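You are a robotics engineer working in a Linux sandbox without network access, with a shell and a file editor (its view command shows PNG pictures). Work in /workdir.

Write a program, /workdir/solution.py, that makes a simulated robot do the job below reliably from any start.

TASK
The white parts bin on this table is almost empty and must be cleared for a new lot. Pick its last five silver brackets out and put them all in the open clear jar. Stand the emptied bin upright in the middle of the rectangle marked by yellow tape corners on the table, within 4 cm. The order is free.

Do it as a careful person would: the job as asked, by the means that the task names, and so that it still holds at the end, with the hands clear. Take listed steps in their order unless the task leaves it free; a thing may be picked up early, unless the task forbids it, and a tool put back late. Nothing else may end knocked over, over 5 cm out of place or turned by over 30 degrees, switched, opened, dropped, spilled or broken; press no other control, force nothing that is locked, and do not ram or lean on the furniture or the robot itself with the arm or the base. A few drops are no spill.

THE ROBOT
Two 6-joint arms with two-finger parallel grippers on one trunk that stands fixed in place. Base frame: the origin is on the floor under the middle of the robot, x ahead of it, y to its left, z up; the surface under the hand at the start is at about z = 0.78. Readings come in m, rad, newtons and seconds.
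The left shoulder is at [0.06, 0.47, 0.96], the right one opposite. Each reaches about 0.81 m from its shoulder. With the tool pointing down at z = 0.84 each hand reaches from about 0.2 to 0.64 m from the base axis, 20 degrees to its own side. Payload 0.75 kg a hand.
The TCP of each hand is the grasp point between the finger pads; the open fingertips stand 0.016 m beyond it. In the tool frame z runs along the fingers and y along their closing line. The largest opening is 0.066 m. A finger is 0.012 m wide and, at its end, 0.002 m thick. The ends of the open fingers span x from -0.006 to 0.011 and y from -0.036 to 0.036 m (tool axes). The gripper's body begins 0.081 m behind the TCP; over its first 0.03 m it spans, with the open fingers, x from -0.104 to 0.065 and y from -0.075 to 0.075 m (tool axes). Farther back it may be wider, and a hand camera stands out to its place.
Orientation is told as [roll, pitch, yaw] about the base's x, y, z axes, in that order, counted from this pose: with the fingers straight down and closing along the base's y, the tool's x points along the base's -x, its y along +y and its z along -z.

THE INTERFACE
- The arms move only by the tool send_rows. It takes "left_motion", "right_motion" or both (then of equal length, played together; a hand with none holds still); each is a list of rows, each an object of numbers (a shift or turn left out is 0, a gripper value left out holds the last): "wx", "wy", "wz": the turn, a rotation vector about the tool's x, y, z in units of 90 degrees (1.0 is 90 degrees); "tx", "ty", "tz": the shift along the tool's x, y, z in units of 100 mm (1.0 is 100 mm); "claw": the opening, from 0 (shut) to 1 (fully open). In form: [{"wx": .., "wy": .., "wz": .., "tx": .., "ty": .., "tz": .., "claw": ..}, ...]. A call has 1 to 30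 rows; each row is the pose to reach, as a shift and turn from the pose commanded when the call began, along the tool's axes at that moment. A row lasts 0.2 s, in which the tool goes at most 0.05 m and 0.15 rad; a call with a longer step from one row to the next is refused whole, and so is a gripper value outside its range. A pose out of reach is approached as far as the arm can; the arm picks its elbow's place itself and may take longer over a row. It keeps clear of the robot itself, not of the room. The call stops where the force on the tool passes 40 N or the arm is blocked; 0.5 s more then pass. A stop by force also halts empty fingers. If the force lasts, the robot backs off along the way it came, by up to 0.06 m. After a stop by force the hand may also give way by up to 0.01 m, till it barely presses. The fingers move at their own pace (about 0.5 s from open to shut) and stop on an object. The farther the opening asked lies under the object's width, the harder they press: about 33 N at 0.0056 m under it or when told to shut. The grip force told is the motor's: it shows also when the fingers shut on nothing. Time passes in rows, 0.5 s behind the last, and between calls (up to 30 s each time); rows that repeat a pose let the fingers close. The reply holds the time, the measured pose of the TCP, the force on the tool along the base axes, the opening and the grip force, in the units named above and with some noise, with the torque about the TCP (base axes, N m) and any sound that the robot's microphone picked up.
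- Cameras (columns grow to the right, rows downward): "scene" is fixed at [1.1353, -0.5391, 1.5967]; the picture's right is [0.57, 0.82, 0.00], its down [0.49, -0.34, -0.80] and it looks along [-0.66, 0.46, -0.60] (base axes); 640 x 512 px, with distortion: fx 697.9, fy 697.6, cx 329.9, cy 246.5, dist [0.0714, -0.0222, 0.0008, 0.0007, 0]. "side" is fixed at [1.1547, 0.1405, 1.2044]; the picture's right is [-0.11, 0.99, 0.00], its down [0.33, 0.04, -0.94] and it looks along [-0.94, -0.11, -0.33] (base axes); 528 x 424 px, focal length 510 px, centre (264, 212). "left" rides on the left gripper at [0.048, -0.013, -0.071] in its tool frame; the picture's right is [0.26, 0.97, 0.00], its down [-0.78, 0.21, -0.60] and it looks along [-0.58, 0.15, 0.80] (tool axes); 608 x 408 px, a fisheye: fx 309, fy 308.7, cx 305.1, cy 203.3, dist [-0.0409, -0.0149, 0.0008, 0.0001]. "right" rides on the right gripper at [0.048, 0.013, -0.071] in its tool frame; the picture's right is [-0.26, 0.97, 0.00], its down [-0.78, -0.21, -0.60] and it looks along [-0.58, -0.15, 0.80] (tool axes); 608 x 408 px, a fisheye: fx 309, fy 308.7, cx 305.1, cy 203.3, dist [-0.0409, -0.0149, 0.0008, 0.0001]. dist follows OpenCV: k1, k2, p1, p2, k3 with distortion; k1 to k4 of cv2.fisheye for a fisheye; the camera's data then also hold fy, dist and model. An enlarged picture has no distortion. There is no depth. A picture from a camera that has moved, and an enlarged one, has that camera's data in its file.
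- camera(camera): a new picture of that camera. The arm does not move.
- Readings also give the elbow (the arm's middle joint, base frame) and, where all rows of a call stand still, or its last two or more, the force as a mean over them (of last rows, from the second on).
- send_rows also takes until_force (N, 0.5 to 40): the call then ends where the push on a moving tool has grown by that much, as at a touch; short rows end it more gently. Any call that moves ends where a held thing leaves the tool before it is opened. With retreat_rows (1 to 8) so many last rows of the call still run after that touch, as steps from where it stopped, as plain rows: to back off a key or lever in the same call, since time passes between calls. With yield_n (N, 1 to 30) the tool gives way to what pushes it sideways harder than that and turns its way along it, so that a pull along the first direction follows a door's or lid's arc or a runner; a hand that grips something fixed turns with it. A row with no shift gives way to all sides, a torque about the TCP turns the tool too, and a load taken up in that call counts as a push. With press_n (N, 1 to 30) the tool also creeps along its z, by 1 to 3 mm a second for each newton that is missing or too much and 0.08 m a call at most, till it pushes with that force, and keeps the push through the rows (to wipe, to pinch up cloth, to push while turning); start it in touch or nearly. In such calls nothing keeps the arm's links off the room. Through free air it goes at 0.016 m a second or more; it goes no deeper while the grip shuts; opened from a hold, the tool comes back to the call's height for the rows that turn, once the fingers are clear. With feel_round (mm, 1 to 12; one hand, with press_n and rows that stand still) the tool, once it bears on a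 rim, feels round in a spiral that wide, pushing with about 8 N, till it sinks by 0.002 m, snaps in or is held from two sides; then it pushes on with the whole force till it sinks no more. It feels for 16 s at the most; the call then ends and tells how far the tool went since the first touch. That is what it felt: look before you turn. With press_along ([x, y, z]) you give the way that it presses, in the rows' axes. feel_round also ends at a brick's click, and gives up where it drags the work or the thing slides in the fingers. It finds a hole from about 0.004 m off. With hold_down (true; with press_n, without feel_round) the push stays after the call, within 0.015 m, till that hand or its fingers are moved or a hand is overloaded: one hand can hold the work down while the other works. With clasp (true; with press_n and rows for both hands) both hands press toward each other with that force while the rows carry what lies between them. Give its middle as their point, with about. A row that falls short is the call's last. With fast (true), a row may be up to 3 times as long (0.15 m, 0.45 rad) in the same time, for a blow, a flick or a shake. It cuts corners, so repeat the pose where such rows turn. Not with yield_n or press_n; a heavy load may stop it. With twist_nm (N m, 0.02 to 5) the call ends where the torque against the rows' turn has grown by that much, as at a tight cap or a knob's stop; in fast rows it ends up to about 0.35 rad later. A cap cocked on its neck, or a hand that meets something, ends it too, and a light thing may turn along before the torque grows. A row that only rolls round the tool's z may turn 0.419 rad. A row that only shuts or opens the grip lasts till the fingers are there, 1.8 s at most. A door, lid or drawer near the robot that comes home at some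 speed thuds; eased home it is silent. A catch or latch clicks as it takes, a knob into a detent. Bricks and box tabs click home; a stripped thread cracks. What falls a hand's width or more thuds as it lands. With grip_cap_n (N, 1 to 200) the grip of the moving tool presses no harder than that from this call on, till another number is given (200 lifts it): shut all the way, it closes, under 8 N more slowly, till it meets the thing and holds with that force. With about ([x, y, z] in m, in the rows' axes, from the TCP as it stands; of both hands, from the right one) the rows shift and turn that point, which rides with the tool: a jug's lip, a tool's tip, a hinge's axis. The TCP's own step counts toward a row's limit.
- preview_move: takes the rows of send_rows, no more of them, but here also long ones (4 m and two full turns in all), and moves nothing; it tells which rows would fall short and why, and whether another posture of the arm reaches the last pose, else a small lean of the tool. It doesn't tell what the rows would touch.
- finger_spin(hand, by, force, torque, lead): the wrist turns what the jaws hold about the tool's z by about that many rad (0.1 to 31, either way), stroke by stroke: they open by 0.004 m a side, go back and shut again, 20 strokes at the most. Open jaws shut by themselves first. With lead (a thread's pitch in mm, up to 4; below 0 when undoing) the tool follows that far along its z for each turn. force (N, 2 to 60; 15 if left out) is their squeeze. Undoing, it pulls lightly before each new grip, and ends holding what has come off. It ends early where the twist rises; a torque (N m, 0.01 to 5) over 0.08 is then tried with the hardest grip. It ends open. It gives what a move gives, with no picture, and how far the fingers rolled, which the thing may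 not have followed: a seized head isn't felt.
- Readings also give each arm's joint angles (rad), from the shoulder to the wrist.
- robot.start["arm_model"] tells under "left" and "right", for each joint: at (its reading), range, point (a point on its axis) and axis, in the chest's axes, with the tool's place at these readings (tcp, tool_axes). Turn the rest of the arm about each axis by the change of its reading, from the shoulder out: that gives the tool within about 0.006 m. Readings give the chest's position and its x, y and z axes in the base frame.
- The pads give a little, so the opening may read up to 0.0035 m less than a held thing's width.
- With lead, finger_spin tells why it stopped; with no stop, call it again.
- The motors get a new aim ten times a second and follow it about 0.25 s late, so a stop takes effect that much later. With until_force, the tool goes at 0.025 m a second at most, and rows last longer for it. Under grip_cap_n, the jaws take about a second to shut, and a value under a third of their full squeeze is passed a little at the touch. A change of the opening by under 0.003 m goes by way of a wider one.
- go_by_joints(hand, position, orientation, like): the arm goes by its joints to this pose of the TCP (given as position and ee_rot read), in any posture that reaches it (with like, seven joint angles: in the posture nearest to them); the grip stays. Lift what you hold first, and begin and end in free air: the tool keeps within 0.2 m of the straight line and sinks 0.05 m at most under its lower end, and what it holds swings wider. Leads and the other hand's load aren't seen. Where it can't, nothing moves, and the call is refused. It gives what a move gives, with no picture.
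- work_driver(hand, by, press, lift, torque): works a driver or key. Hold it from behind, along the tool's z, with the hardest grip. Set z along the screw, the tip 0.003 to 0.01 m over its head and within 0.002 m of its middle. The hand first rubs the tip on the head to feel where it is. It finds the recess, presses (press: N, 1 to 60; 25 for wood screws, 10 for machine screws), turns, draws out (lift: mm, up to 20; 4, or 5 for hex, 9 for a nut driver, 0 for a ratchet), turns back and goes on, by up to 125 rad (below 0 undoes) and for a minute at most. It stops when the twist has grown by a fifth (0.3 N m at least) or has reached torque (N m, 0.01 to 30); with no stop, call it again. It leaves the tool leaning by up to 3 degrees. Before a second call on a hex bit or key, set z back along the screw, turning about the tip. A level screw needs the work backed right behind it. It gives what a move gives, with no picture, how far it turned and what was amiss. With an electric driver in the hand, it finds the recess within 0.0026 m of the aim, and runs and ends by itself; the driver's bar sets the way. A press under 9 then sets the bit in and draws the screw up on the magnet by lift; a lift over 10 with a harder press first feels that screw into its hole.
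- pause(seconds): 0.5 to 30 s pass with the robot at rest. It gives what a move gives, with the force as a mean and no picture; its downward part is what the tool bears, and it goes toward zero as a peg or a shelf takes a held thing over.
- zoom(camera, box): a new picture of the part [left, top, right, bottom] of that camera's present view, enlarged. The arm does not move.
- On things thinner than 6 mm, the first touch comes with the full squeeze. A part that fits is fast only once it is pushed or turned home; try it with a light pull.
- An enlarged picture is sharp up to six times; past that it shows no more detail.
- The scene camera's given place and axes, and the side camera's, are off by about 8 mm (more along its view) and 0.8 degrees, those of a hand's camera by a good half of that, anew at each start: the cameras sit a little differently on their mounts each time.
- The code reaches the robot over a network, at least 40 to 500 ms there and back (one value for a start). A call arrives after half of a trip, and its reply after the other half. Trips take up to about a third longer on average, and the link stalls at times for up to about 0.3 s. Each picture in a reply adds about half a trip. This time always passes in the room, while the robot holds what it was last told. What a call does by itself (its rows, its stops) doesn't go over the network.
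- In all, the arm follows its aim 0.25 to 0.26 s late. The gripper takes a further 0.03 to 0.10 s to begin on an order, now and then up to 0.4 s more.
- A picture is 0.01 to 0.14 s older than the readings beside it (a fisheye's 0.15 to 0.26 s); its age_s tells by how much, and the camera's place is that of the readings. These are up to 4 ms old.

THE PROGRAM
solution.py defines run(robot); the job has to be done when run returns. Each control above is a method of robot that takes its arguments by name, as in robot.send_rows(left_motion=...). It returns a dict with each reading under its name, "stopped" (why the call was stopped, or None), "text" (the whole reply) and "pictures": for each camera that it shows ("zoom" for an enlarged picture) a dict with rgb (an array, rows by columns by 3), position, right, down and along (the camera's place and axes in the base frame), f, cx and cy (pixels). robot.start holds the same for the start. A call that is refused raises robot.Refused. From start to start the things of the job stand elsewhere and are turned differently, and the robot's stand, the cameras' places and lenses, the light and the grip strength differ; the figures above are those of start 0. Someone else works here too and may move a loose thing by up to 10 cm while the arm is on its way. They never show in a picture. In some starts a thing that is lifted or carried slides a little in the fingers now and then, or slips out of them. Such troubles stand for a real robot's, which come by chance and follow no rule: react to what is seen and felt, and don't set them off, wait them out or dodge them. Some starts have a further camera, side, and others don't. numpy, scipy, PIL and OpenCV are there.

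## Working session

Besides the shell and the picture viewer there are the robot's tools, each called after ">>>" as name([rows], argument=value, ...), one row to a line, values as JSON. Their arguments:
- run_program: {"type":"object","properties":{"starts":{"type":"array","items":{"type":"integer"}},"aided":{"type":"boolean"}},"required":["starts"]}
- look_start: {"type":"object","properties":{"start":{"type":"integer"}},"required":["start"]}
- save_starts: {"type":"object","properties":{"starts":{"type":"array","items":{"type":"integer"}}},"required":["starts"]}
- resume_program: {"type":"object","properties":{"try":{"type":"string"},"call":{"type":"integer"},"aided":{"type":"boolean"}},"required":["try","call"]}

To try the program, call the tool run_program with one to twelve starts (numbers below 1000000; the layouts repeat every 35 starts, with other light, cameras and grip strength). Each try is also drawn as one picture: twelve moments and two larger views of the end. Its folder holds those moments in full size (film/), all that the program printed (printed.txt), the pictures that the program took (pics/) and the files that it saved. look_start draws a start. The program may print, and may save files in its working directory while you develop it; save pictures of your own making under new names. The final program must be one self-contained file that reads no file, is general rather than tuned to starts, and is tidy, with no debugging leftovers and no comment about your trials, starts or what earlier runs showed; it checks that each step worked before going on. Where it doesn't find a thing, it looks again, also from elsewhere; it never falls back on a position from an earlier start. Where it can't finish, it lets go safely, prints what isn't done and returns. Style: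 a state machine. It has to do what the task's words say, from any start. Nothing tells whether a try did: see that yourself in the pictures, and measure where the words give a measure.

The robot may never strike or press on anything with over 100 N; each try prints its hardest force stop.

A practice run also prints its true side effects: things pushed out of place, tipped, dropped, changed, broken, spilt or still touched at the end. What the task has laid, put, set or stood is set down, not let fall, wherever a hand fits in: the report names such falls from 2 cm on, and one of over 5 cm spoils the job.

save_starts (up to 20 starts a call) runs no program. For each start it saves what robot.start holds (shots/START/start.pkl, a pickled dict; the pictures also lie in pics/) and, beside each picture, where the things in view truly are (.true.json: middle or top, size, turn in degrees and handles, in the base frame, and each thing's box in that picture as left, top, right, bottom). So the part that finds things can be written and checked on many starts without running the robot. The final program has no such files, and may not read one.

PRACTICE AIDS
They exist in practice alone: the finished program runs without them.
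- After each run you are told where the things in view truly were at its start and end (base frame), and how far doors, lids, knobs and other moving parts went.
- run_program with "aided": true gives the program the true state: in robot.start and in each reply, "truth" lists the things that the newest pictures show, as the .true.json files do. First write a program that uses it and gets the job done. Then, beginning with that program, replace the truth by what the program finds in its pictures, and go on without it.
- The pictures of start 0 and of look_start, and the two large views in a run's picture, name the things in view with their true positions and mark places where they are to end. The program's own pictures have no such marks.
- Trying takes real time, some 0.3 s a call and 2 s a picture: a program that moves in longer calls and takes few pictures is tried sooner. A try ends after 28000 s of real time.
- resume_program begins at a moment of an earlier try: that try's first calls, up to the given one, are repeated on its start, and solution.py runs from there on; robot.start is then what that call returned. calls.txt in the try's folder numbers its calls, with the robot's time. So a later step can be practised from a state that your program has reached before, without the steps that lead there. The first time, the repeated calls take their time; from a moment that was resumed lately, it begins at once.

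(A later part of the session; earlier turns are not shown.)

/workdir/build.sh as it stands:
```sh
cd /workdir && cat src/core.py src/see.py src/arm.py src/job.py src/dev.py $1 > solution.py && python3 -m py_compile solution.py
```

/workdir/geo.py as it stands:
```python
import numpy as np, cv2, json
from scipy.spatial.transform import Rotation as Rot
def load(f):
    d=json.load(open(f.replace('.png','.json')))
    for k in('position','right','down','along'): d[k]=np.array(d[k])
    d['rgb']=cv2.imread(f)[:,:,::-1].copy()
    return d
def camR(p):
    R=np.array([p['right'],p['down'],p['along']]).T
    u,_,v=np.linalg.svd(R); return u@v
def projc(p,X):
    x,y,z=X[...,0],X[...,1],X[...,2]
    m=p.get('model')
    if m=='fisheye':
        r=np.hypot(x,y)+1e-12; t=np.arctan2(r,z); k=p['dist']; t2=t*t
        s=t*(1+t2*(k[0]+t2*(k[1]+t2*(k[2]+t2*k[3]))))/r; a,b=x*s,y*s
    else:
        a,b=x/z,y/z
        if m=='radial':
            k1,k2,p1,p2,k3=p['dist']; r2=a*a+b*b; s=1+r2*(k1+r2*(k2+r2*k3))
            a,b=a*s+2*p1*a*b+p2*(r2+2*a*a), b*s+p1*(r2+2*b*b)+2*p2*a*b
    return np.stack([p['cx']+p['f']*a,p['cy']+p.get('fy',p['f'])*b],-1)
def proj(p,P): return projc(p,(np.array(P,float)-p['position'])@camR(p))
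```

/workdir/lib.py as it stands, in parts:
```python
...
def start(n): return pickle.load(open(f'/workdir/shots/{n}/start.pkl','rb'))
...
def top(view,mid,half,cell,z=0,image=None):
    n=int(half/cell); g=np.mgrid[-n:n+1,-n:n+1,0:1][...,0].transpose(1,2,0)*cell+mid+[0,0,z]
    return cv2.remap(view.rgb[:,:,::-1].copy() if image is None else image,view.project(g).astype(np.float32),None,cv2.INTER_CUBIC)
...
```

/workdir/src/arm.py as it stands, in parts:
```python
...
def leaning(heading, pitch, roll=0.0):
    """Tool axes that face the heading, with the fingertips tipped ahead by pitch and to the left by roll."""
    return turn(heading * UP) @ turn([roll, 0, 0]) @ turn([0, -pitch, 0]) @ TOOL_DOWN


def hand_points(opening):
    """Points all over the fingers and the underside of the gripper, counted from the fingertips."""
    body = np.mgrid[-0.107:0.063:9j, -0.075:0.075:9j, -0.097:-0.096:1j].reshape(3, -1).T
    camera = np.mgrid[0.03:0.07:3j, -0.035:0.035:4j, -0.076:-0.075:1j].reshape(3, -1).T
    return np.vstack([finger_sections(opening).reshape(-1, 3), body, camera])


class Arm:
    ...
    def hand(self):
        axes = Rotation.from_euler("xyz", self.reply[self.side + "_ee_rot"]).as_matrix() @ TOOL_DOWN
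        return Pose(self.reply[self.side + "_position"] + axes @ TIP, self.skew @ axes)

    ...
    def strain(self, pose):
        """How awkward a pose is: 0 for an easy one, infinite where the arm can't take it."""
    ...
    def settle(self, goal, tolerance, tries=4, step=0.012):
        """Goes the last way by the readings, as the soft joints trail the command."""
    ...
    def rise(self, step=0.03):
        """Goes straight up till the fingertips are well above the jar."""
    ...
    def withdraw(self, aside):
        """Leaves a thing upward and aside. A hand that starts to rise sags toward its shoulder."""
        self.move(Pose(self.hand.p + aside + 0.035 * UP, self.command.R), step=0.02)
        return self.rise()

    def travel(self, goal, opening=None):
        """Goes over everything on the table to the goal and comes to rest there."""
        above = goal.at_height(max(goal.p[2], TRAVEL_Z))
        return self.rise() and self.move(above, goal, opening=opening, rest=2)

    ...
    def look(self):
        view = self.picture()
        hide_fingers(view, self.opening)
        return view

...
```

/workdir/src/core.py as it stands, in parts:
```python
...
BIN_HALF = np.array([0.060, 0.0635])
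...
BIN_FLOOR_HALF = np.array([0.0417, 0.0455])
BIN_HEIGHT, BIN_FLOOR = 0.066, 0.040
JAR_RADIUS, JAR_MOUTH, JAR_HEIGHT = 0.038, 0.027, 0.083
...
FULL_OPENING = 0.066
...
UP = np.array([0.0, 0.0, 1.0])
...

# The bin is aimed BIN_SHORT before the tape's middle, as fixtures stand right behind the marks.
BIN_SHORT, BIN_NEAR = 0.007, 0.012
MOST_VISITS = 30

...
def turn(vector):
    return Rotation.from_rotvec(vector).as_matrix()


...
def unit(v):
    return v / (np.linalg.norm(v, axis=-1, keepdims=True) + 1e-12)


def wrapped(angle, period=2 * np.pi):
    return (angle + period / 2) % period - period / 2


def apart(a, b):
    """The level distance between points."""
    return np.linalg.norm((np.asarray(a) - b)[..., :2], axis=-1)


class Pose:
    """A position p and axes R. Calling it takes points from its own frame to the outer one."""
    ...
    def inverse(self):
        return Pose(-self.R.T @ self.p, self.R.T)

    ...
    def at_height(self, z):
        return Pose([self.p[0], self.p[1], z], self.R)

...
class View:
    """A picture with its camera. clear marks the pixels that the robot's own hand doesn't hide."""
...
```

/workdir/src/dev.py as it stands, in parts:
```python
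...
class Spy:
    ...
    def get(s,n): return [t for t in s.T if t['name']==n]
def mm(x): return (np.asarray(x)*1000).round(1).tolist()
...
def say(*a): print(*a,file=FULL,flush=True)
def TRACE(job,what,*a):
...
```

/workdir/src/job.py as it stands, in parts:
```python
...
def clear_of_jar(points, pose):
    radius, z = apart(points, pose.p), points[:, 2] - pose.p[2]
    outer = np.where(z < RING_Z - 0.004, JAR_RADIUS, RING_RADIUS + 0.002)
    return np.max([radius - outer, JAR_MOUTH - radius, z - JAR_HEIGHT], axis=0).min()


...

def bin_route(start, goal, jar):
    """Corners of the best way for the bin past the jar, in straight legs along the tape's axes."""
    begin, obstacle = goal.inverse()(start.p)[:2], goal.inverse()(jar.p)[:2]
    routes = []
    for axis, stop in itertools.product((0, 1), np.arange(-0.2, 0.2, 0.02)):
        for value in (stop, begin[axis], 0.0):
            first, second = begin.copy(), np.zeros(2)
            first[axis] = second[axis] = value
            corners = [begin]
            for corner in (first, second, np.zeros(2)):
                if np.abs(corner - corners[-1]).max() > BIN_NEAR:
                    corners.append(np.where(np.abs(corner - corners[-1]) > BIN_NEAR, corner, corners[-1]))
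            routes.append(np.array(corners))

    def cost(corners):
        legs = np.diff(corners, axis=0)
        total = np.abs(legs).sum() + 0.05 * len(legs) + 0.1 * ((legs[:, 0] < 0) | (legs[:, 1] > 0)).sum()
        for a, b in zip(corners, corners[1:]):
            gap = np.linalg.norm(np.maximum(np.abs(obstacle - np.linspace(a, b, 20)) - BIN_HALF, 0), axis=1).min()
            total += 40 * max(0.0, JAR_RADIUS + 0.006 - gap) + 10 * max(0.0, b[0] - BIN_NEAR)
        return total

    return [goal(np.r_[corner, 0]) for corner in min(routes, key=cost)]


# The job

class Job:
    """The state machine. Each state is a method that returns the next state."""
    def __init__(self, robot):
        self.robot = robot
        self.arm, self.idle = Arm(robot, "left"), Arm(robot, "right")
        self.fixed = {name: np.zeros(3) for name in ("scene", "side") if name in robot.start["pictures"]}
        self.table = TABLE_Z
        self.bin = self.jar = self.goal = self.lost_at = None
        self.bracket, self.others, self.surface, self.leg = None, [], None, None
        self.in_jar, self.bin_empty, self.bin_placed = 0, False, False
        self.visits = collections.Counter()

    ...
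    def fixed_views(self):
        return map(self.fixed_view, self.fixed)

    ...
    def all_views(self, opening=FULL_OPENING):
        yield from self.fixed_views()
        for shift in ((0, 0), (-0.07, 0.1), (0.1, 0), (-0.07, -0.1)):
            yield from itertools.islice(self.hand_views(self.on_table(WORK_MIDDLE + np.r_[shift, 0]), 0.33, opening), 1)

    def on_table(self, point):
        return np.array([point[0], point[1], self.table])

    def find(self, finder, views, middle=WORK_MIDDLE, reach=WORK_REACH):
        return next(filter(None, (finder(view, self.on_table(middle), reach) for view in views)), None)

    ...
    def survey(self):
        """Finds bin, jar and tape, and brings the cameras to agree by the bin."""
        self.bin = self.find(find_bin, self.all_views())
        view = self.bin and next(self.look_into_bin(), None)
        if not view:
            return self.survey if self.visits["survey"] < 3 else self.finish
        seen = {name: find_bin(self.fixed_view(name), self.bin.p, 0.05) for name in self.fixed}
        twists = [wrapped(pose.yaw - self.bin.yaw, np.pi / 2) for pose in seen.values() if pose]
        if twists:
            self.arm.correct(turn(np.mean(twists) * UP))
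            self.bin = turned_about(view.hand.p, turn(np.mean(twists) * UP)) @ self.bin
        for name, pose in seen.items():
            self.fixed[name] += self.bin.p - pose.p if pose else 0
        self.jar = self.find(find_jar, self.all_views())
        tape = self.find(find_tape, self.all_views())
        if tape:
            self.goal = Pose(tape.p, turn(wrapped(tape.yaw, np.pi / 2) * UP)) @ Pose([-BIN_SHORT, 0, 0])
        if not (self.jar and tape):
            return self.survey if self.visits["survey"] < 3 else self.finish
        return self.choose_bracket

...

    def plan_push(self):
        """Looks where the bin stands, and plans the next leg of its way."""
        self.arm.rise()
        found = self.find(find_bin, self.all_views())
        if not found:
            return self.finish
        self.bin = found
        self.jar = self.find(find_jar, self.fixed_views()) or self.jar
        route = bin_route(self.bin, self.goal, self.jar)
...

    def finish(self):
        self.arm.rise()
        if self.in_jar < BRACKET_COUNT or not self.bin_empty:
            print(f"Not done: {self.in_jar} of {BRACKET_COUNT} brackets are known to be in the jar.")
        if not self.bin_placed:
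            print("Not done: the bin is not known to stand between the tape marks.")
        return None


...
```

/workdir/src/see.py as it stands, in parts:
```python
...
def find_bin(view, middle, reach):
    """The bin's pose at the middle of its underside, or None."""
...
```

```bash
cd /workdir && cat src/dev.py; cat lib.py
```

```text
import pickle
DBG = {}
LOG = []
class Spy:
    def __init__(s,r): s.r=r; s.start=r.start; s.T=r.start.get('truth',[]); s.n=0; s.tag=''; s.old=s.pos(s.T); s.tip=np.zeros(3); s.Refused=r.Refused; s.fmax=0
    def pos(s,T): return [(t['name'],np.array(t['centre']),t['yaw'],t['tilt']) for t in T if t['name'] in('steel bracket','sample jar','white parts bin','jar lid')]
    def __getattr__(s,k):
        def f(**kw):
            r=getattr(s.r,k)(**kw); s.n+=1; s.T=r.get('truth',[]); new=s.pos(s.T)
            side='right' if 'right_motion' in kw else 'left'
            if k=='send_rows': s.tip=np.array(r[side+'_position']); s.fmax=max(s.fmax,np.linalg.norm(r[side+'_wrist_force']))
            jar=[c for n,c,_,_ in new if n=='sample jar']; moved=[]
            for n,c,y,t in new:
                d=min([np.linalg.norm(c-c0) for n0,c0,_,_ in s.old if n0==n] or [0])
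                if n=='steel bracket' and (np.linalg.norm(c-s.tip)<0.025 or any(apart(c,j)<0.036 for j in jar) or k!='send_rows'): continue
                if d>0.003 and not(n in('white parts bin','steel bracket') and s.tag=='push'): moved.append(f'{n.split()[-1]} {c.tolist()} {y:.0f}/{t} d{d*1000:.0f}')
            if moved: print('  MOVED',s.n,s.tag,'tcp',s.tip.round(3),'; '.join(moved))
            s.old=new
            if r.get('stopped') or 'out of reach' in r['text'] or ('heard' in r['text'] and s.tag!='release'): print('  !!',s.n,s.tag,'tcp',s.tip.round(3),[l[:110] for l in r['text'].split('\n') if 'reach' in l or 'heard' in l or 'stopped' in l])
            return r
        return f
    def get(s,n): return [t for t in s.T if t['name']==n]
def mm(x): return (np.asarray(x)*1000).round(1).tolist()
FULL=open('trace.txt','w')
def say(*a): print(*a,file=FULL,flush=True)
def TRACE(job,what,*a):
    S=job.robot; arm=job.arm
    if callable(what):
        S.tag=what.__name__; say(S.n,S.tag,'t',arm.reply['time'],arm.side,'hand',arm.hand.p.round(4),'w',arm.opening,'F',round(S.fmax)); S.fmax=0
        if S.tag=='choose_bracket' and job.visits[S.tag]==1: say('   skew',np.degrees(turn_between(np.eye(3),arm.skew)).round(1),'table',round(job.table,4),'bin',job.bin.p,'jar',job.jar.p,'goal',job.goal.p,'fixed',job.fixed,'calib',arm.calibrated,mm(arm.mount.p-arm.told_mount.p))
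        if S.tag in('push','finish'): say('   bin',job.bin and job.bin.p,job.bin and round(np.degrees(job.bin.yaw)),[(t['centre'],t['yaw']) for t in S.get('white parts bin')])
        if S.tag=='finish': print('visits',dict(job.visits))
        return
    if a and isinstance(a[0],View):
        v=a[0]; LOG.append(dict(n=S.n,what=what,side=arm.side,pose=(v.pose.p,v.pose.R),hand=v.hand and (v.hand.p,v.hand.R),opening=arm.opening,arg=a[1].p if isinstance(a[1],Pose) else a[1],truth=S.T,bin=(job.bin.p,job.bin.R),jar=job.jar.p))
        pickle.dump(LOG,open('views.pkl','wb'))
    if what in('brackets','hover','table'):
        say('  ',what,[(round(sc,2),P.p[:2].round(4).tolist(),round(np.degrees(P.yaw)),float(round(P.R[2,2],1))) for sc,P in DBG.pop('brackets',[])],[int(x) for x in DBG['bin'][:2]] if what=='brackets' else '')
    if what=='down': say('   down miss',mm(arm.hand.p-job.grasp.p),'lead',mm(arm.command.p-arm.hand.p),'axes',job.grasp.R[:,2].round(2))
    if what=='jar': say('   jar',a[1] and mm(a[1](RING_Z*UP)-RING_Z*UP-job.jar.p),[int(x) for x in DBG.pop('jar',())])
    if what=='mouth' and a[0]:
        J=S.get('sample jar'); held=[t for t in S.get('steel bracket') if np.linalg.norm(np.array(t['centre'])-arm.hand.p)<0.03]
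        say('   mouth miss',mm(arm.hand.p-a[0].p),'pitch',round(np.arccos(-a[0].R[2,2]),2),'true held-jar',[mm(np.array(t['centre'])-[*J[0]['centre'][:2],0.863]) for t in held] if J else '')
def run(robot):
    np.set_printoptions(suppress=True,linewidth=250,precision=4)
    Job(Spy(robot)).run()
import pickle, json, glob, sys, time
DBG={}
for f in ('core','see'): exec(open(f'/workdir/src/{f}.py').read())
np.set_printoptions(suppress=True,linewidth=200,precision=4)
import geo, mont
def start(n): return pickle.load(open(f'/workdir/shots/{n}/start.pkl','rb'))
def truth(n):
    T={}
    for f in glob.glob(f'/workdir/shots/{n}/pics/*.true.json'):
        for t in json.load(open(f))['things']: T[t['name']]=t
    return T
def top(view,mid,half,cell,z=0,image=None):
    n=int(half/cell); g=np.mgrid[-n:n+1,-n:n+1,0:1][...,0].transpose(1,2,0)*cell+mid+[0,0,z]
    return cv2.remap(view.rgb[:,:,::-1].copy() if image is None else image,view.project(g).astype(np.float32),None,cv2.INTER_CUBIC)
def hand_of(reply,side):
    return Pose(reply[side+'_position'],Rotation.from_euler('xyz',reply[side+'_ee_rot']).as_matrix()@TOOL_DOWN)@Pose(TIP)
class Rig:
    def __init__(s,n,calib=None,side='left'):
        st=start(n); v=View(st['pictures'][side]); s.nominal=hand_of(st,side).inverse()@v.pose; s.mount=s.nominal
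        v=s.look(geo.load(calib) if calib else st['pictures'][side],0.066,False); f=find_fingers(v,0.066); s.ok=f is not None
        if s.ok: s.mount=f.inverse()@v.pose
    def look(s,pic,w,hide=True):
        v=View(pic); v.hand=v.pose@s.nominal.inverse(); v.pose=v.hand@s.mount
        if hide: hide_fingers(v,w)
        return v
def draw_br(v,mid,half,found,cell=0.00035,thr=0.2):
    im=top(v,mid,half,cell,0.004); im=(255*(im.clip(0,255)/255)**0.7).astype('uint8'); n=int(half/cell)
    for sc,P in found:
        if sc<thr: continue
        side=abs(P.R[2,1])>0.5; o=bracket_outline(side); pts=P(o.points[unhidden_by_plates(o.points,P.inverse()(v.pose.p))])
        e=v.pose.p; pts=pts+(e-pts)*((mid[2]+0.004-pts[:,2:])/(e[2]-pts[:,2:]))
        col=(255,0,255) if side else (0,255,0) if P.R[2,2]>0.99 else (0,200,255)
        for q in (pts-mid)/cell+n: cv2.circle(im,(int(round(q[1])),int(round(q[0]))),1,col,-1)
        q=(P.p-mid)/cell+n; cv2.putText(im,f'{sc*100:.0f}',(int(q[1])-10,int(q[0])+5),0,0.45,(0,0,255),1)
    return im
```

```bash
cd /workdir && cat > t5.py <<'EOF'
from lib import *
ims=[]
for n in (8,9,0):
    st=start(n); v=View(st['pictures']['scene'])
    im=top(v,np.array([0.55,0.0,0.78]),0.2,0.0007).clip(0,255).astype('uint8')
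    ims.append(im)
cv2.imwrite('v/tapetop.png',np.hstack(ims))
T=json.load(open(glob.glob('/workdir/shots/9/pics/*scene.true.json')[0]))
for t in T['things']: print({k:v for k,v in t.items() if k!='box'})
print([k for k in T])
EOF
python3 t5.py; ls runs/013_start9/ runs/013_start9/film; ls start0/pics
```

```text
{'name': 'steel bracket', 'centre': [0.398, 0.05, 0.824], 'size': [0.034, 0.014, 0.009], 'yaw': 0.0, 'tilt': 0, 'foot_top_z': [0.82, 0.829]}
{'name': 'sample jar', 'centre': [0.401, -0.095, 0.821], 'size': [0.076, 0.076, 0.083], 'yaw': 134.0, 'tilt': 0, 'foot_top_z': [0.78, 0.863]}
{'name': 'steel bracket', 'centre': [0.398, 0.077, 0.824], 'size': [0.034, 0.014, 0.009], 'yaw': 0.0, 'tilt': 0, 'foot_top_z': [0.82, 0.829]}
{'name': 'steel bracket', 'centre': [0.398, 0.023, 0.824], 'size': [0.034, 0.014, 0.009], 'yaw': 0.0, 'tilt': 0, 'foot_top_z': [0.82, 0.829]}
{'name': 'steel bracket', 'centre': [0.442, 0.068, 0.824], 'size': [0.034, 0.014, 0.009], 'yaw': 0.0, 'tilt': 0, 'foot_top_z': [0.82, 0.829]}
{'name': 'steel bracket', 'centre': [0.442, 0.032, 0.824], 'size': [0.034, 0.014, 0.009], 'yaw': 0.0, 'tilt': 0, 'foot_top_z': [0.82, 0.829]}
{'name': 'white parts bin', 'centre': [0.42, 0.05, 0.813], 'size': [0.127, 0.12, 0.066], 'yaw': -90.0, 'tilt': 0, 'foot_top_z': [0.78, 0.846]}
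{'name': 'yellow tape marks', 'top': [0.578, -0.03, 0.78], 'size': [0.19, 0.112], 'yaw': -90.0}
{'name': 'jar lid', 'centre': [0.4, -0.2, 0.787], 'size': [0.065, 0.064, 0.015], 'yaw': -90.0, 'tilt': 0, 'foot_top_z': [0.78, 0.795]}
{'name': 'rusty bracket', 'centre': [0.65, 0.265, 0.784], 'size': [0.034, 0.014, 0.009], 'yaw': -127.0, 'tilt': 22, 'foot_top_z': [0.774, 0.794]}
{'name': 'pocket tray', 'centre': [0.582, 0.43, 0.784], 'size': [0.156, 0.1, 0.009], 'yaw': -90.0, 'tilt': 0, 'foot_top_z': [0.78, 0.789]}
{'name': 'black bracket', 'centre': [0.705, 0.315, 0.784], 'size': [0.034, 0.014, 0.009], 'yaw': -65.0, 'tilt': 0, 'foot_top_z': [0.78, 0.789]}
['time_s', 'things']
runs/013_start9/:
calls.txt
film
film.png
pics
printed.txt
solution.py
trace.txt
views.pkl

runs/013_start9/film:
00_0s.png
01_161s.png
02_247s.png
03_304s.png
04_337s.png
05_365s.png
06_400s.png
07_413s.png
08_432s.png
09_444s.png
10_457s.png
11_476s.png
000_left.json
000_left.png
000_right.json
000_right.png
000_scene.json
000_scene.png
000_side.json
000_side.png
```

View /workdir/start0/pics/000_scene.png

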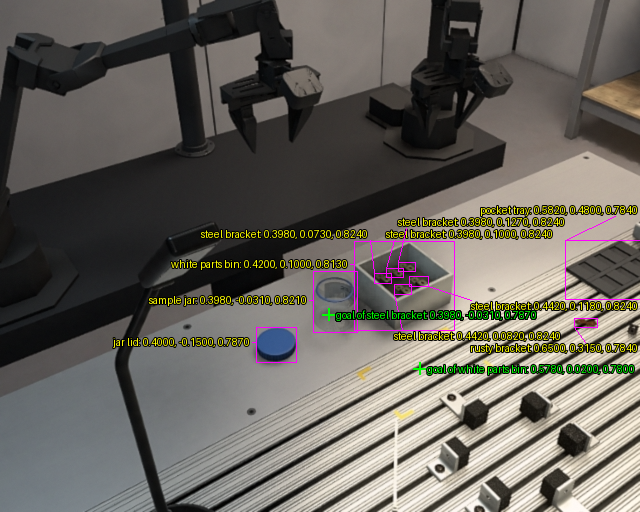

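View /workdir/v/tapetop.png

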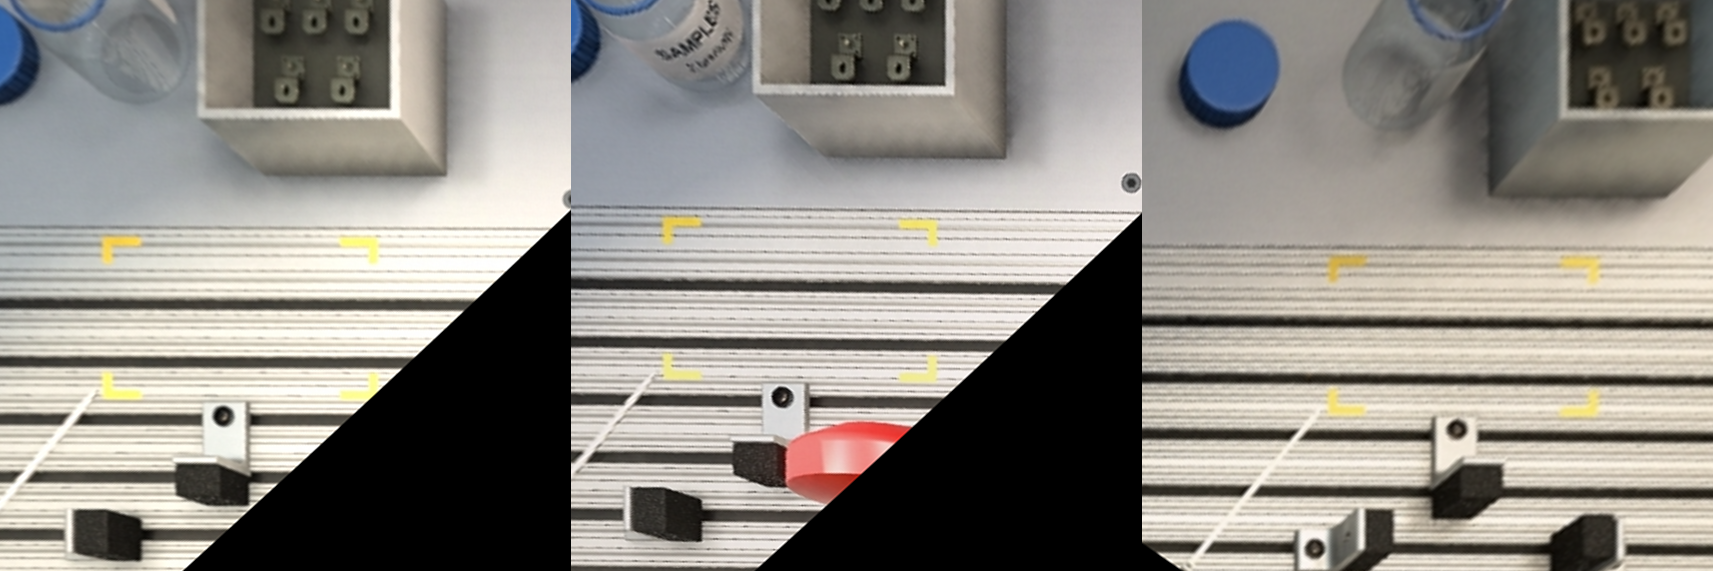

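```bash
cd /workdir && tail -n 75 runs/013_start9/trace.txt | head -30; grep -v '!!' runs/013_start9/printed.txt | head; tail -n 30 runs/013_start9/calls.txt | cut -c1-200 | head -12
```

```text
166 plan_push t 204.2 left hand [0.5948 0.129  0.9104] w 0.0651 F 40
168 push t 204.2 left hand [0.5948 0.129  0.9104] w 0.0651 F 0
   bin [0.5807 0.0323 0.7788] 5 [([0.575, 0.035, 0.813], -85.0)]
174 plan_push t 214.2 left hand [0.5957 0.1296 0.9105] w 0.0651 F 22
176 push t 214.2 left hand [0.5957 0.1296 0.9105] w 0.0651 F 0
   bin [0.5815 0.0327 0.7793] 5 [([0.576, 0.035, 0.813], -85.0)]
184 plan_push t 225.3 left hand [0.5931 0.1301 0.9133] w 0.0651 F 38
186 push t 225.3 left hand [0.5931 0.1301 0.9133] w 0.0651 F 0
   bin [0.5816 0.0324 0.7787] 5 [([0.576, 0.035, 0.813], -85.0)]
194 plan_push t 236.4 left hand [0.594  0.1297 0.9108] w 0.0651 F 36
196 push t 236.4 left hand [0.594  0.1297 0.9108] w 0.0651 F 0
   bin [0.5823 0.0327 0.7795] 5 [([0.576, 0.035, 0.813], -85.0)]
203 plan_push t 246.9 left hand [0.5955 0.1276 0.9099] w 0.0651 F 22
205 push t 246.9 left hand [0.5955 0.1276 0.9099] w 0.0651 F 0
   bin [0.5817 0.0318 0.7788] 5 [([0.576, 0.034, 0.813], -84.0)]
212 plan_push t 257.2 left hand [0.5946 0.1283 0.9112] w 0.0651 F 21
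214 push t 257.2 left hand [0.5946 0.1283 0.9112] w 0.0651 F 0
   bin [0.582  0.0318 0.7789] 5 [([0.576, 0.034, 0.813], -84.0)]
222 plan_push t 269.7 left hand [0.5994 0.1205 0.9102] w 0.0651 F 39
224 push t 269.7 left hand [0.5994 0.1205 0.9102] w 0.0651 F 0
   bin [0.5703 0.0133 0.7799] 23 [([0.564, 0.015, 0.813], -67.0)]
231 plan_push t 280.3 left hand [0.5872 0.1225 0.91  ] w 0.0651 F 21
233 push t 280.3 left hand [0.5872 0.1225 0.91  ] w 0.0651 F 0
   bin [0.5774 0.0244 0.7786] 13 [([0.572, 0.027, 0.813], -77.0)]
241 plan_push t 291.6 left hand [0.5957 0.1278 0.9154] w 0.0654 F 37
243 push t 291.6 left hand [0.5957 0.1278 0.9154] w 0.0654 F 0
   bin [0.5839 0.0314 0.7784] 6 [([0.578, 0.034, 0.813], -84.0)]
251 plan_push t 302.8 left hand [0.5982 0.1293 0.9107] w 0.0654 F 40
253 push t 302.8 left hand [0.5982 0.1293 0.9107] w 0.0654 F 0
   bin [0.5852 0.0326 0.7793] 5 [([0.579, 0.035, 0.813], -84.0)]
visits {'prepare': 1, 'survey': 1, 'choose_bracket': 6, 'approach': 5, 'pick': 5, 'carry': 5, 'release': 5, 'search_table': 1, 'plan_push': 31, 'push': 30, 'finish': 1}
Not done: the bin is not known to stand between the tape marks.
369 440.9 s send_rows
370 442.0 s send_rows
371 443.4 s send_rows
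372 443.4 s camera
373 444.3 s camera
374 446.3 s send_rows
375 446.4 s camera
376 448.7 s send_rows
377 450.9 s send_rows
378 451.8 s send_rows
379 453.0 s send_rows
380 454.4 s send_rows
```

```bash
cd /workdir && cp -r src src_v1 && python3 - <<'EOF'
import re
p='src/core.py'; s=open(p).read()
s=s.replace('''# The bin is aimed BIN_SHORT before the tape's middle, as fixtures stand right behind the marks.
BIN_SHORT, BIN_NEAR = 0.007, 0.012
''','''# Fixtures stand right behind the tape marks. So the bin is aimed BIN_SHORT before their middle,
# and it starts across them BIN_LANE before it.
BIN_SHORT, BIN_LANE, BIN_NEAR, BIN_ALLOWED = 0.010, 0.026, 0.024, 0.04
''')
open(p,'w').write(s)
p='src/job.py'; s=open(p).read()
a=s.index('def bin_route'); b=s.index('# The job')
s=s[:a]+'''def bin_route(start, tape, jar, jams):
    """Corners of the best way for the bin past the jar, in legs that run nearly along the tape's axes."""
    begin, obstacle = tape.inverse()(start)[:2], tape.inverse()(jar)[:2]
    goal = np.array([-BIN_SHORT, 0.0])

    def route(shifts):
        corners = list(begin + np.cumsum([(0, 0)] + [shift for shift in shifts if abs(shift.sum()) > 0.012], axis=0))
        rest = goal - corners[-1]
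        limit = np.where(np.abs(rest) < np.abs(rest).max(), 0.2 * np.abs(rest).max(), np.inf)
        return np.array(corners + [corners[-1] + np.clip(rest, -limit, limit)])

    def cost(corners):
        total = 10 * max(0.0, apart(corners[-1], goal) - 0.006)
        for a, b in zip(corners, corners[1:]):
            x, y = b - a
            across = abs(y) > abs(x)
            gap = np.linalg.norm(np.maximum(np.abs(obstacle - np.linspace(a, b, 20)[1:]) - BIN_HALF, 0), axis=1).min()
            total += 0.05 + apart(a, b) + 0.1 * (y > 0 if across else x < 0) + 40 * max(0.0, JAR_RADIUS + 0.006 - gap)
            if across:
                total += 1.5 * max(0.0, a[0] + BIN_LANE) + 20 * max(0.0, a[0] + BIN_SHORT + 0.012 * jams)
        return total

    x, y = np.eye(2)
    aheads, asides = np.r_[0, -BIN_LANE - begin[0] - np.arange(0, 0.2, 0.01)], np.arange(-10, 11) * 0.02
    routes = [route(shifts) for ahead, aside in itertools.product(aheads, np.r_[asides, -begin[1]])
              for shifts in ((ahead * x, aside * y), (aside * y, ahead * x))]
    return [tape(np.r_[corner, 0]) for corner in min(routes, key=cost)]


'''+s[b:]
s=s.replace("self.bin = self.jar = self.goal = self.lost_at = None","self.bin = self.jar = self.tape = self.lost_at = self.grasp = None\n        self.jams = 0")
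s=s.replace("self.goal = Pose(tape.p, turn(wrapped(tape.yaw, np.pi / 2) * UP)) @ Pose([-BIN_SHORT, 0, 0])","self.tape = Pose(tape.p, turn(wrapped(tape.yaw, np.pi / 2) * UP))")
a=s.index('    def plan_push'); b=s.index('    def finish')
s=s[:a]+'''    def plan_leg(self, begin, finish):
        """Where the fingertips start and end to slide the bin from begin to finish, and their opening.

        They push on its outside to move it ahead or to the right, and else draw it from the inside.
        """
        shift = (finish - begin) @ self.tape.R
        axis = np.abs(shift).argmax()
        way, heading = np.sign(shift[axis]) * self.tape.R[:, axis], self.tape.yaw - axis * np.pi / 2
        span = np.abs(way @ self.bin.R)[:2]
        if way @ turn(heading * UP)[:, 0] > 0:
            openings, height = (FULL_OPENING, 0.04), 0.032
            start, end = begin - way * (span @ BIN_HALF + 0.022), finish - way * (BIN_HALF[span.argmax()] + 0.004)
        else:
            openings, height = (0.04,), BIN_FLOOR + 0.012
            start, end = begin, finish + way * (BIN_FLOOR_HALF[span.argmax()] - 0.006)
        start, end = self.on_table(start) + height * UP, self.on_table(end) + height * UP
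        best, lowest = None, np.inf
        for opening, pitch, roll in itertools.product(openings, (0.28, 0.42, 0.55, 0.7), np.arange(-6, 7) * 0.075):
            poses = [Pose(point, leaning(heading, pitch, roll)) for point in np.linspace(start, end, 6)]
            room = min(clear_of_jar(pose(hand_points(opening)), self.jar) for pose in poses)
            cost = (max(self.arm.strain(pose + 0.03 * UP) for pose in poses) + 100 * max(0.0, 0.008 - room)
                    + 20 * (FULL_OPENING - opening) + 2 * max(0.0, 0.42 - pitch))
            if cost < lowest and room > 0.002:
                best, lowest = (poses[0], poses[-1], opening), cost
        return best

    def plan_push(self):
        """Looks where the bin stands, and plans the next leg of its way."""
        self.arm.rise()
        found = self.find(find_bin, self.all_views())
        if not found:
            return self.finish
        self.bin = found
        self.bin_placed = apart(self.bin.p, self.tape.p) < BIN_ALLOWED - 0.005
        if apart(self.bin.p, self.tape.p) < BIN_NEAR or self.jams > 2 or (self.jams and self.bin_placed):
            return self.finish
        self.jar = self.find(find_jar, self.fixed_views()) or self.jar
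        route = bin_route(self.bin.p, self.tape, self.jar.p, self.jams)
        TRACE(self, 'route', route)
        self.leg = self.plan_leg(*route[:2])
        return self.push if self.leg else self.finish

    def push(self):
        """Sets two fingertips against one wall of the bin and slides it one leg."""
        arm, (start, end, opening) = self.arm, self.leg
        way = unit(end.p - start.p)
        if not arm.travel(start.at_height(self.table + BIN_HEIGHT + 0.03), opening):
            return self.plan_push
        found = self.find(find_bin, self.fixed_views(), self.bin.p, 0.03) or find_bin(arm.look(), self.on_table(self.bin.p), 0.03)
        if not found or apart(found.p, self.bin.p) > 0.01 or not arm.settle(start, 0.004, 2):
            return self.plan_push
        left = (end.p - arm.hand.p) @ way
        while left > 0.003:
            free = arm.settle(end + -way * max(0.0, left - 0.04), 0.0, 1, step=0.008)
            before, left = left, (end.p - arm.hand.p) @ way
            TRACE(self, 'pushed', left)
            if not free or before - left < 0.3 * min(before, 0.04):
                self.jams += left > 0.01
                break
        arm.withdraw(-0.03 * way)
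        return self.plan_push

'''+s[b:]
open(p,'w').write(s)
p='src/dev.py'; s=open(p).read()
s=s.replace("'goal',job.goal.p","'tape',job.tape.p")
s=s.replace("    if what=='down'","    if what=='route': say('   route',[c[:2].round(3).tolist() for c in a[0]],'jams',job.jams)\n    if what=='pushed': say('   left',mm(a[0]),'lead',mm(arm.command.p-arm.hand.p),'F',arm.reply[arm.side+'_wrist_force'],[(t['centre'],t['yaw']) for t in S.get('white parts bin')])\n    if what=='down'")
open(p,'w').write(s)
EOF
sh build.sh && cat > t6.py <<'EOF'
from lib import *
exec(open('src/arm.py').read()); exec(open('src/job.py').read())
tape=Pose([0.578,-0.03,0.78])
for b,j,jams in [((.42,.05),(.40,-.09),0),((.42,.05),(.407,-.067),0),((.556,.05),(.4,-.09),0),((.545,.05),(.4,-.09),0),((.576,.035),(.4,-.09),1),((.576,.05),(.4,-.09),0),((.54,-.03),(.4,-.09),0),((.568,-.0),(.4,-.09),0),((.568,-.06),(.4,-.09),0),((.34,.1),(.4,-.09),0),((.33,0.0),(.4,-.09),0),((.42,.05),(.48,-.1),0),((.52,.05),(.4,-.09),0)]:
    t=time.time(); r=bin_route(np.r_[b,.78],tape,np.r_[j,.78],jams); print(b,j,[c[:2].round(3).tolist() for c in r],round(time.time()-t,2))
EOF
python3 t6.py; grep -n "plan_push" runs/013_start9/trace.txt | head -2
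```

```text
(0.42, 0.05) (0.4, -0.09) [[0.42, 0.05], [0.552, 0.05], [0.568, -0.03]] 0.13
(0.42, 0.05) (0.407, -0.067) [[0.42, 0.05], [0.552, 0.05], [0.568, -0.03]] 0.13
(0.556, 0.05) (0.4, -0.09) [[0.556, 0.05], [0.568, -0.03]] 0.14
(0.545, 0.05) (0.4, -0.09) [[0.545, 0.05], [0.561, -0.03]] 0.13
(0.576, 0.035) (0.4, -0.09) [[0.576, 0.035], [0.552, 0.035], [0.565, -0.03]] 0.14
(0.576, 0.05) (0.4, -0.09) [[0.576, 0.05], [0.552, 0.05], [0.568, -0.03]] 0.14
(0.54, -0.03) (0.4, -0.09) [[0.54, -0.03], [0.568, -0.03]] 0.13
(0.568, -0.0) (0.4, -0.09) [[0.568, 0.0], [0.568, -0.03]] 0.14
(0.568, -0.06) (0.4, -0.09) [[0.568, -0.06], [0.568, -0.03]] 0.14
(0.34, 0.1) (0.4, -0.09) [[0.34, 0.1], [0.542, 0.1], [0.568, -0.03]] 0.14
(0.33, 0.0) (0.4, -0.09) [[0.33, 0.0], [0.552, 0.0], [0.558, -0.03]] 0.13
(0.42, 0.05) (0.48, -0.1) [[0.42, 0.05], [0.42, 0.03], [0.568, 0.0]] 0.09
(0.52, 0.05) (0.4, -0.09) [[0.52, 0.05], [0.552, 0.05], [0.568, -0.03]] 0.1
57:107 plan_push t 130.2 left hand [0.4085 0.0712 0.9186] w 0.0655 F 0
60:118 plan_push t 146.8 left hand [0.4804 0.0504 0.9071] w 0.0655 F 23
```

```bash
cd /workdir && python3 - <<'EOF'
p='src/job.py'; s=open(p).read()
s=s.replace('''    def cost(corners):
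        total = 10 * max''','''    def gap(points):
        return np.linalg.norm(np.maximum(np.abs(obstacle - points) - BIN_HALF, 0), axis=-1).min()

    def cost(corners):
        total = 10 * max''')
s=s.replace('''            gap = np.linalg.norm(np.maximum(np.abs(obstacle - np.linspace(a, b, 20)[1:]) - BIN_HALF, 0), axis=1).min()
            total += 0.05 + apart(a, b) + 0.1 * (y > 0 if across else x < 0) + 40 * max(0.0, JAR_RADIUS + 0.006 - gap)
''','''            total += 0.05 + apart(a, b) + 0.1 * (y > 0 if across else x < 0)
            total += 40 * max(0.0, min(JAR_RADIUS + 0.006, gap(begin)) - gap(np.linspace(a, b, 20)))
''')
open(p,'w').write(s)
p='src/dev.py'; s=open(p).read()
a=s.index('def run(robot)')
s=s[:a]+'''def HOOK(job): pass
def run(robot):
    np.set_printoptions(suppress=True,linewidth=250,precision=4)
    S=Spy(robot)
    if 'arm_model' not in S.start or 'scene' not in S.start['pictures'] or 'right' not in S.start['pictures']:
        S.start=dict(S.pause(seconds=0.5)); S.start['arm_model']=pickle.load(open('/workdir/shots/0/start.pkl','rb'))['arm_model']; S.start['pictures']={}
        for c in('scene','side','left','right'):
            try: S.start['pictures'][c]=S.camera(camera=c)['pictures'][c]
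            except robot.Refused: pass
    job=Job(S); HOOK(job); job.run()
'''
open(p,'w').write(s)
EOF
cat > hook_full.py <<'EOF'
def HOOK(job): job.in_jar=5
EOF
sh build.sh hook_full.py; sed -n 100,108p runs/013_start9/calls.txt; grep -n "plan_push" runs/013_start8/trace.txt | head -3
```

```text
100 123.0 s send_rows
101 124.0 s send_rows
102 124.7 s send_rows
103 125.9 s send_rows
104 126.9 s send_rows
105 127.9 s send_rows
106 130.2 s send_rows
107 130.3 s camera
108 131.1 s camera
57:106 plan_push t 170.5 left hand [0.4024 0.0832 0.937 ] w 0.066 F 0
60:117 plan_push t 191.5 left hand [0.4797 0.0536 0.9057] w 0.0658 F 25
63:126 plan_push t 207.9 left hand [0.594  0.1329 0.9109] w 0.0656 F 35
```

>>> resume_program(try="013_start9", call=106, aided=true)

```text
start 9: the program ran to its end; ended at 176 s after 41 calls; force stops 0; side effects: none; picture: runs/014_start9/film.png
truly, at the start (base frame, m): steel bracket middle [0.398, 0.05, 0.824], turned 0.0 degrees; sample jar middle [0.401, -0.095, 0.821], turned 134.0 degrees; steel bracket middle [0.398, 0.077, 0.824], turned 0.0 degrees; steel bracket middle [0.398, 0.023, 0.824], turned 0.0 degrees; steel bracket middle [0.442, 0.068, 0.824], turned 0.0 degrees; steel bracket middle [0.442, 0.032, 0.824], turned 0.0 degrees; white parts bin middle [0.42, 0.05, 0.813], turned -90.0 degrees; yellow tape marks top [0.578, -0.03, 0.78], turned -90.0 degrees; jar lid middle [0.4, -0.2, 0.787], turned -90.0 degrees; rusty bracket middle [0.65, 0.265, 0.784], turned -127.0 degrees; pocket tray middle [0.582, 0.43, 0.784], turned -90.0 degrees; black bracket middle [0.705, 0.315, 0.784], turned -65.0 degrees
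truly, at the end (base frame, m): steel bracket middle [0.408, -0.08, 0.8], turned -36.0 degrees; sample jar middle [0.402, -0.095, 0.821], turned 134.0 degrees; steel bracket middle [0.408, -0.087, 0.788], turned 61.0 degrees; steel bracket middle [0.38, -0.1, 0.789], turned -77.0 degrees; steel bracket middle [0.394, -0.11, 0.792], turned -68.0 degrees; steel bracket middle [0.41, -0.1, 0.79], turned -40.0 degrees; white parts bin middle [0.562, -0.027, 0.813], turned -88.0 degrees; yellow tape marks top [0.578, -0.03, 0.78], turned -90.0 degrees; rusty bracket middle [0.65, 0.265, 0.784], turned -127.0 degrees; jar lid middle [0.4, -0.2, 0.787], turned -90.0 degrees; black bracket middle [0.705, 0.315, 0.784], turned -65.0 degrees; cable tie middle [0.687, -0.178, 0.782], turned 140.0 degrees; yellow zinc bracket middle [0.785, 0.32, 0.784], turned -20.0 degrees; pocket tray middle [0.582, 0.43, 0.784], turned -90.0 degrees; lamp button middle [0.596, -0.476, 0.802], slid to -0.0 (shut 0.0, open 0.002); lamp head middle [0.665, -0.433, 1.235], turned to 45.0 degrees (shut -30.0, open 45.0)
truly, parts that move: lamp button slides from 0 (shut) to 2 (open) mm: -0 at the start, -0 to -0 on the way, -0 at the end; lamp head turns from -30 (shut) to 45 (open) degrees: 45 at the start, 45 to 45 on the way, 45 at the end; left cupboard right door turns from 0 (shut) to 100 (open) degrees: 0 at the start, 0 to 0 on the way, 0 at the end
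visits {'prepare': 1, 'survey': 1, 'choose_bracket': 1, 'search_table': 1, 'plan_push': 3, 'push': 2, 'finish': 1}
```

```bash
cd /workdir && cat runs/014_start9/trace.txt | cut -c1-250; sh build.sh
```

```text
5 prepare t 131.3 left hand [0.4081 0.0713 0.9186] w 0.0655 F 0
8 survey t 135.3 left hand [0.3316 0.2231 0.9516] w 0.0655 F 16
15 choose_bracket t 138.7 left hand [0.3913 0.0746 0.9555] w 0.0655 F 21
   skew [-2.4  1.9  0.5] table 0.7776 bin [0.4214 0.0483 0.7776] jar [ 0.4046 -0.0967  0.7787] tape [ 0.582  -0.032   0.7776] fixed {'scene': array([ 0.0216,  0.0063, -0.0025]), 'side': array([ 0.0006, -0.0135,  0.0034])} calib True [6.3, 1.0, -10.7]
   brackets [(0.36, [0.3992, 0.0063], -180, 0.0)] [156, 156]
17 search_table t 141.7 left hand [0.4094 0.0781 0.9523] w 0.0655 F 22
17 plan_push t 141.7 left hand [0.4094 0.0781 0.9523] w 0.0655 F 0
   route [[0.423, 0.049], [0.556, 0.049], [0.572, -0.032]] jams 0
19 push t 141.7 left hand [0.4094 0.0781 0.9523] w 0.0655 F 0
   bin [0.4226 0.0494 0.779 ] -1 [([0.42, 0.051, 0.813], -90.0)]
   left 118.2 lead [-0.0, -0.7, -17.5] F [-10.3, 12.8, 4.0] [([0.438, 0.051, 0.813], -89.0)]
   left 77.7 lead [-0.5, 0.7, -18.4] F [-11.3, 14.8, 1.9] [([0.479, 0.051, 0.813], -89.0)]
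   left 39.6 lead [1.4, 0.6, -18.5] F [-13.1, 14.0, 2.0] [([0.517, 0.052, 0.813], -89.0)]
   left -0.2 lead [1.2, 1.4, -18.8] F [-14.8, 15.8, 1.9] [([0.557, 0.052, 0.813], -89.0)]
29 plan_push t 159.4 left hand [0.4638 0.0532 0.9263] w 0.0655 F 22
   route [[0.562, 0.05], [0.572, -0.032]] jams 0
31 push t 159.4 left hand [0.4638 0.0532 0.9263] w 0.0655 F 0
   bin [0.5623 0.0504 0.7785] 0 [([0.558, 0.052, 0.813], -89.0)]
   left 66.0 lead [-5.8, -5.4, -18.8] F [-15.5, 12.6, 3.2] [([0.558, 0.039, 0.813], -87.0)]
   left 26.7 lead [-5.5, -6.1, -19.3] F [-16.1, 16.0, 2.6] [([0.56, -0.001, 0.813], -88.0)]
   left 0.4 lead [-6.5, -6.6, -20.4] F [-17.1, 18.5, 3.2] [([0.562, -0.027, 0.813], -88.0)]
40 plan_push t 175.4 left hand [0.5683 0.0705 0.9205] w 0.0655 F 25
41 finish t 175.4 left hand [0.5683 0.0705 0.9205] w 0.0655 F 0
   bin [ 0.5656 -0.0295  0.7784] 1 [([0.562, -0.027, 0.813], -88.0)]
```

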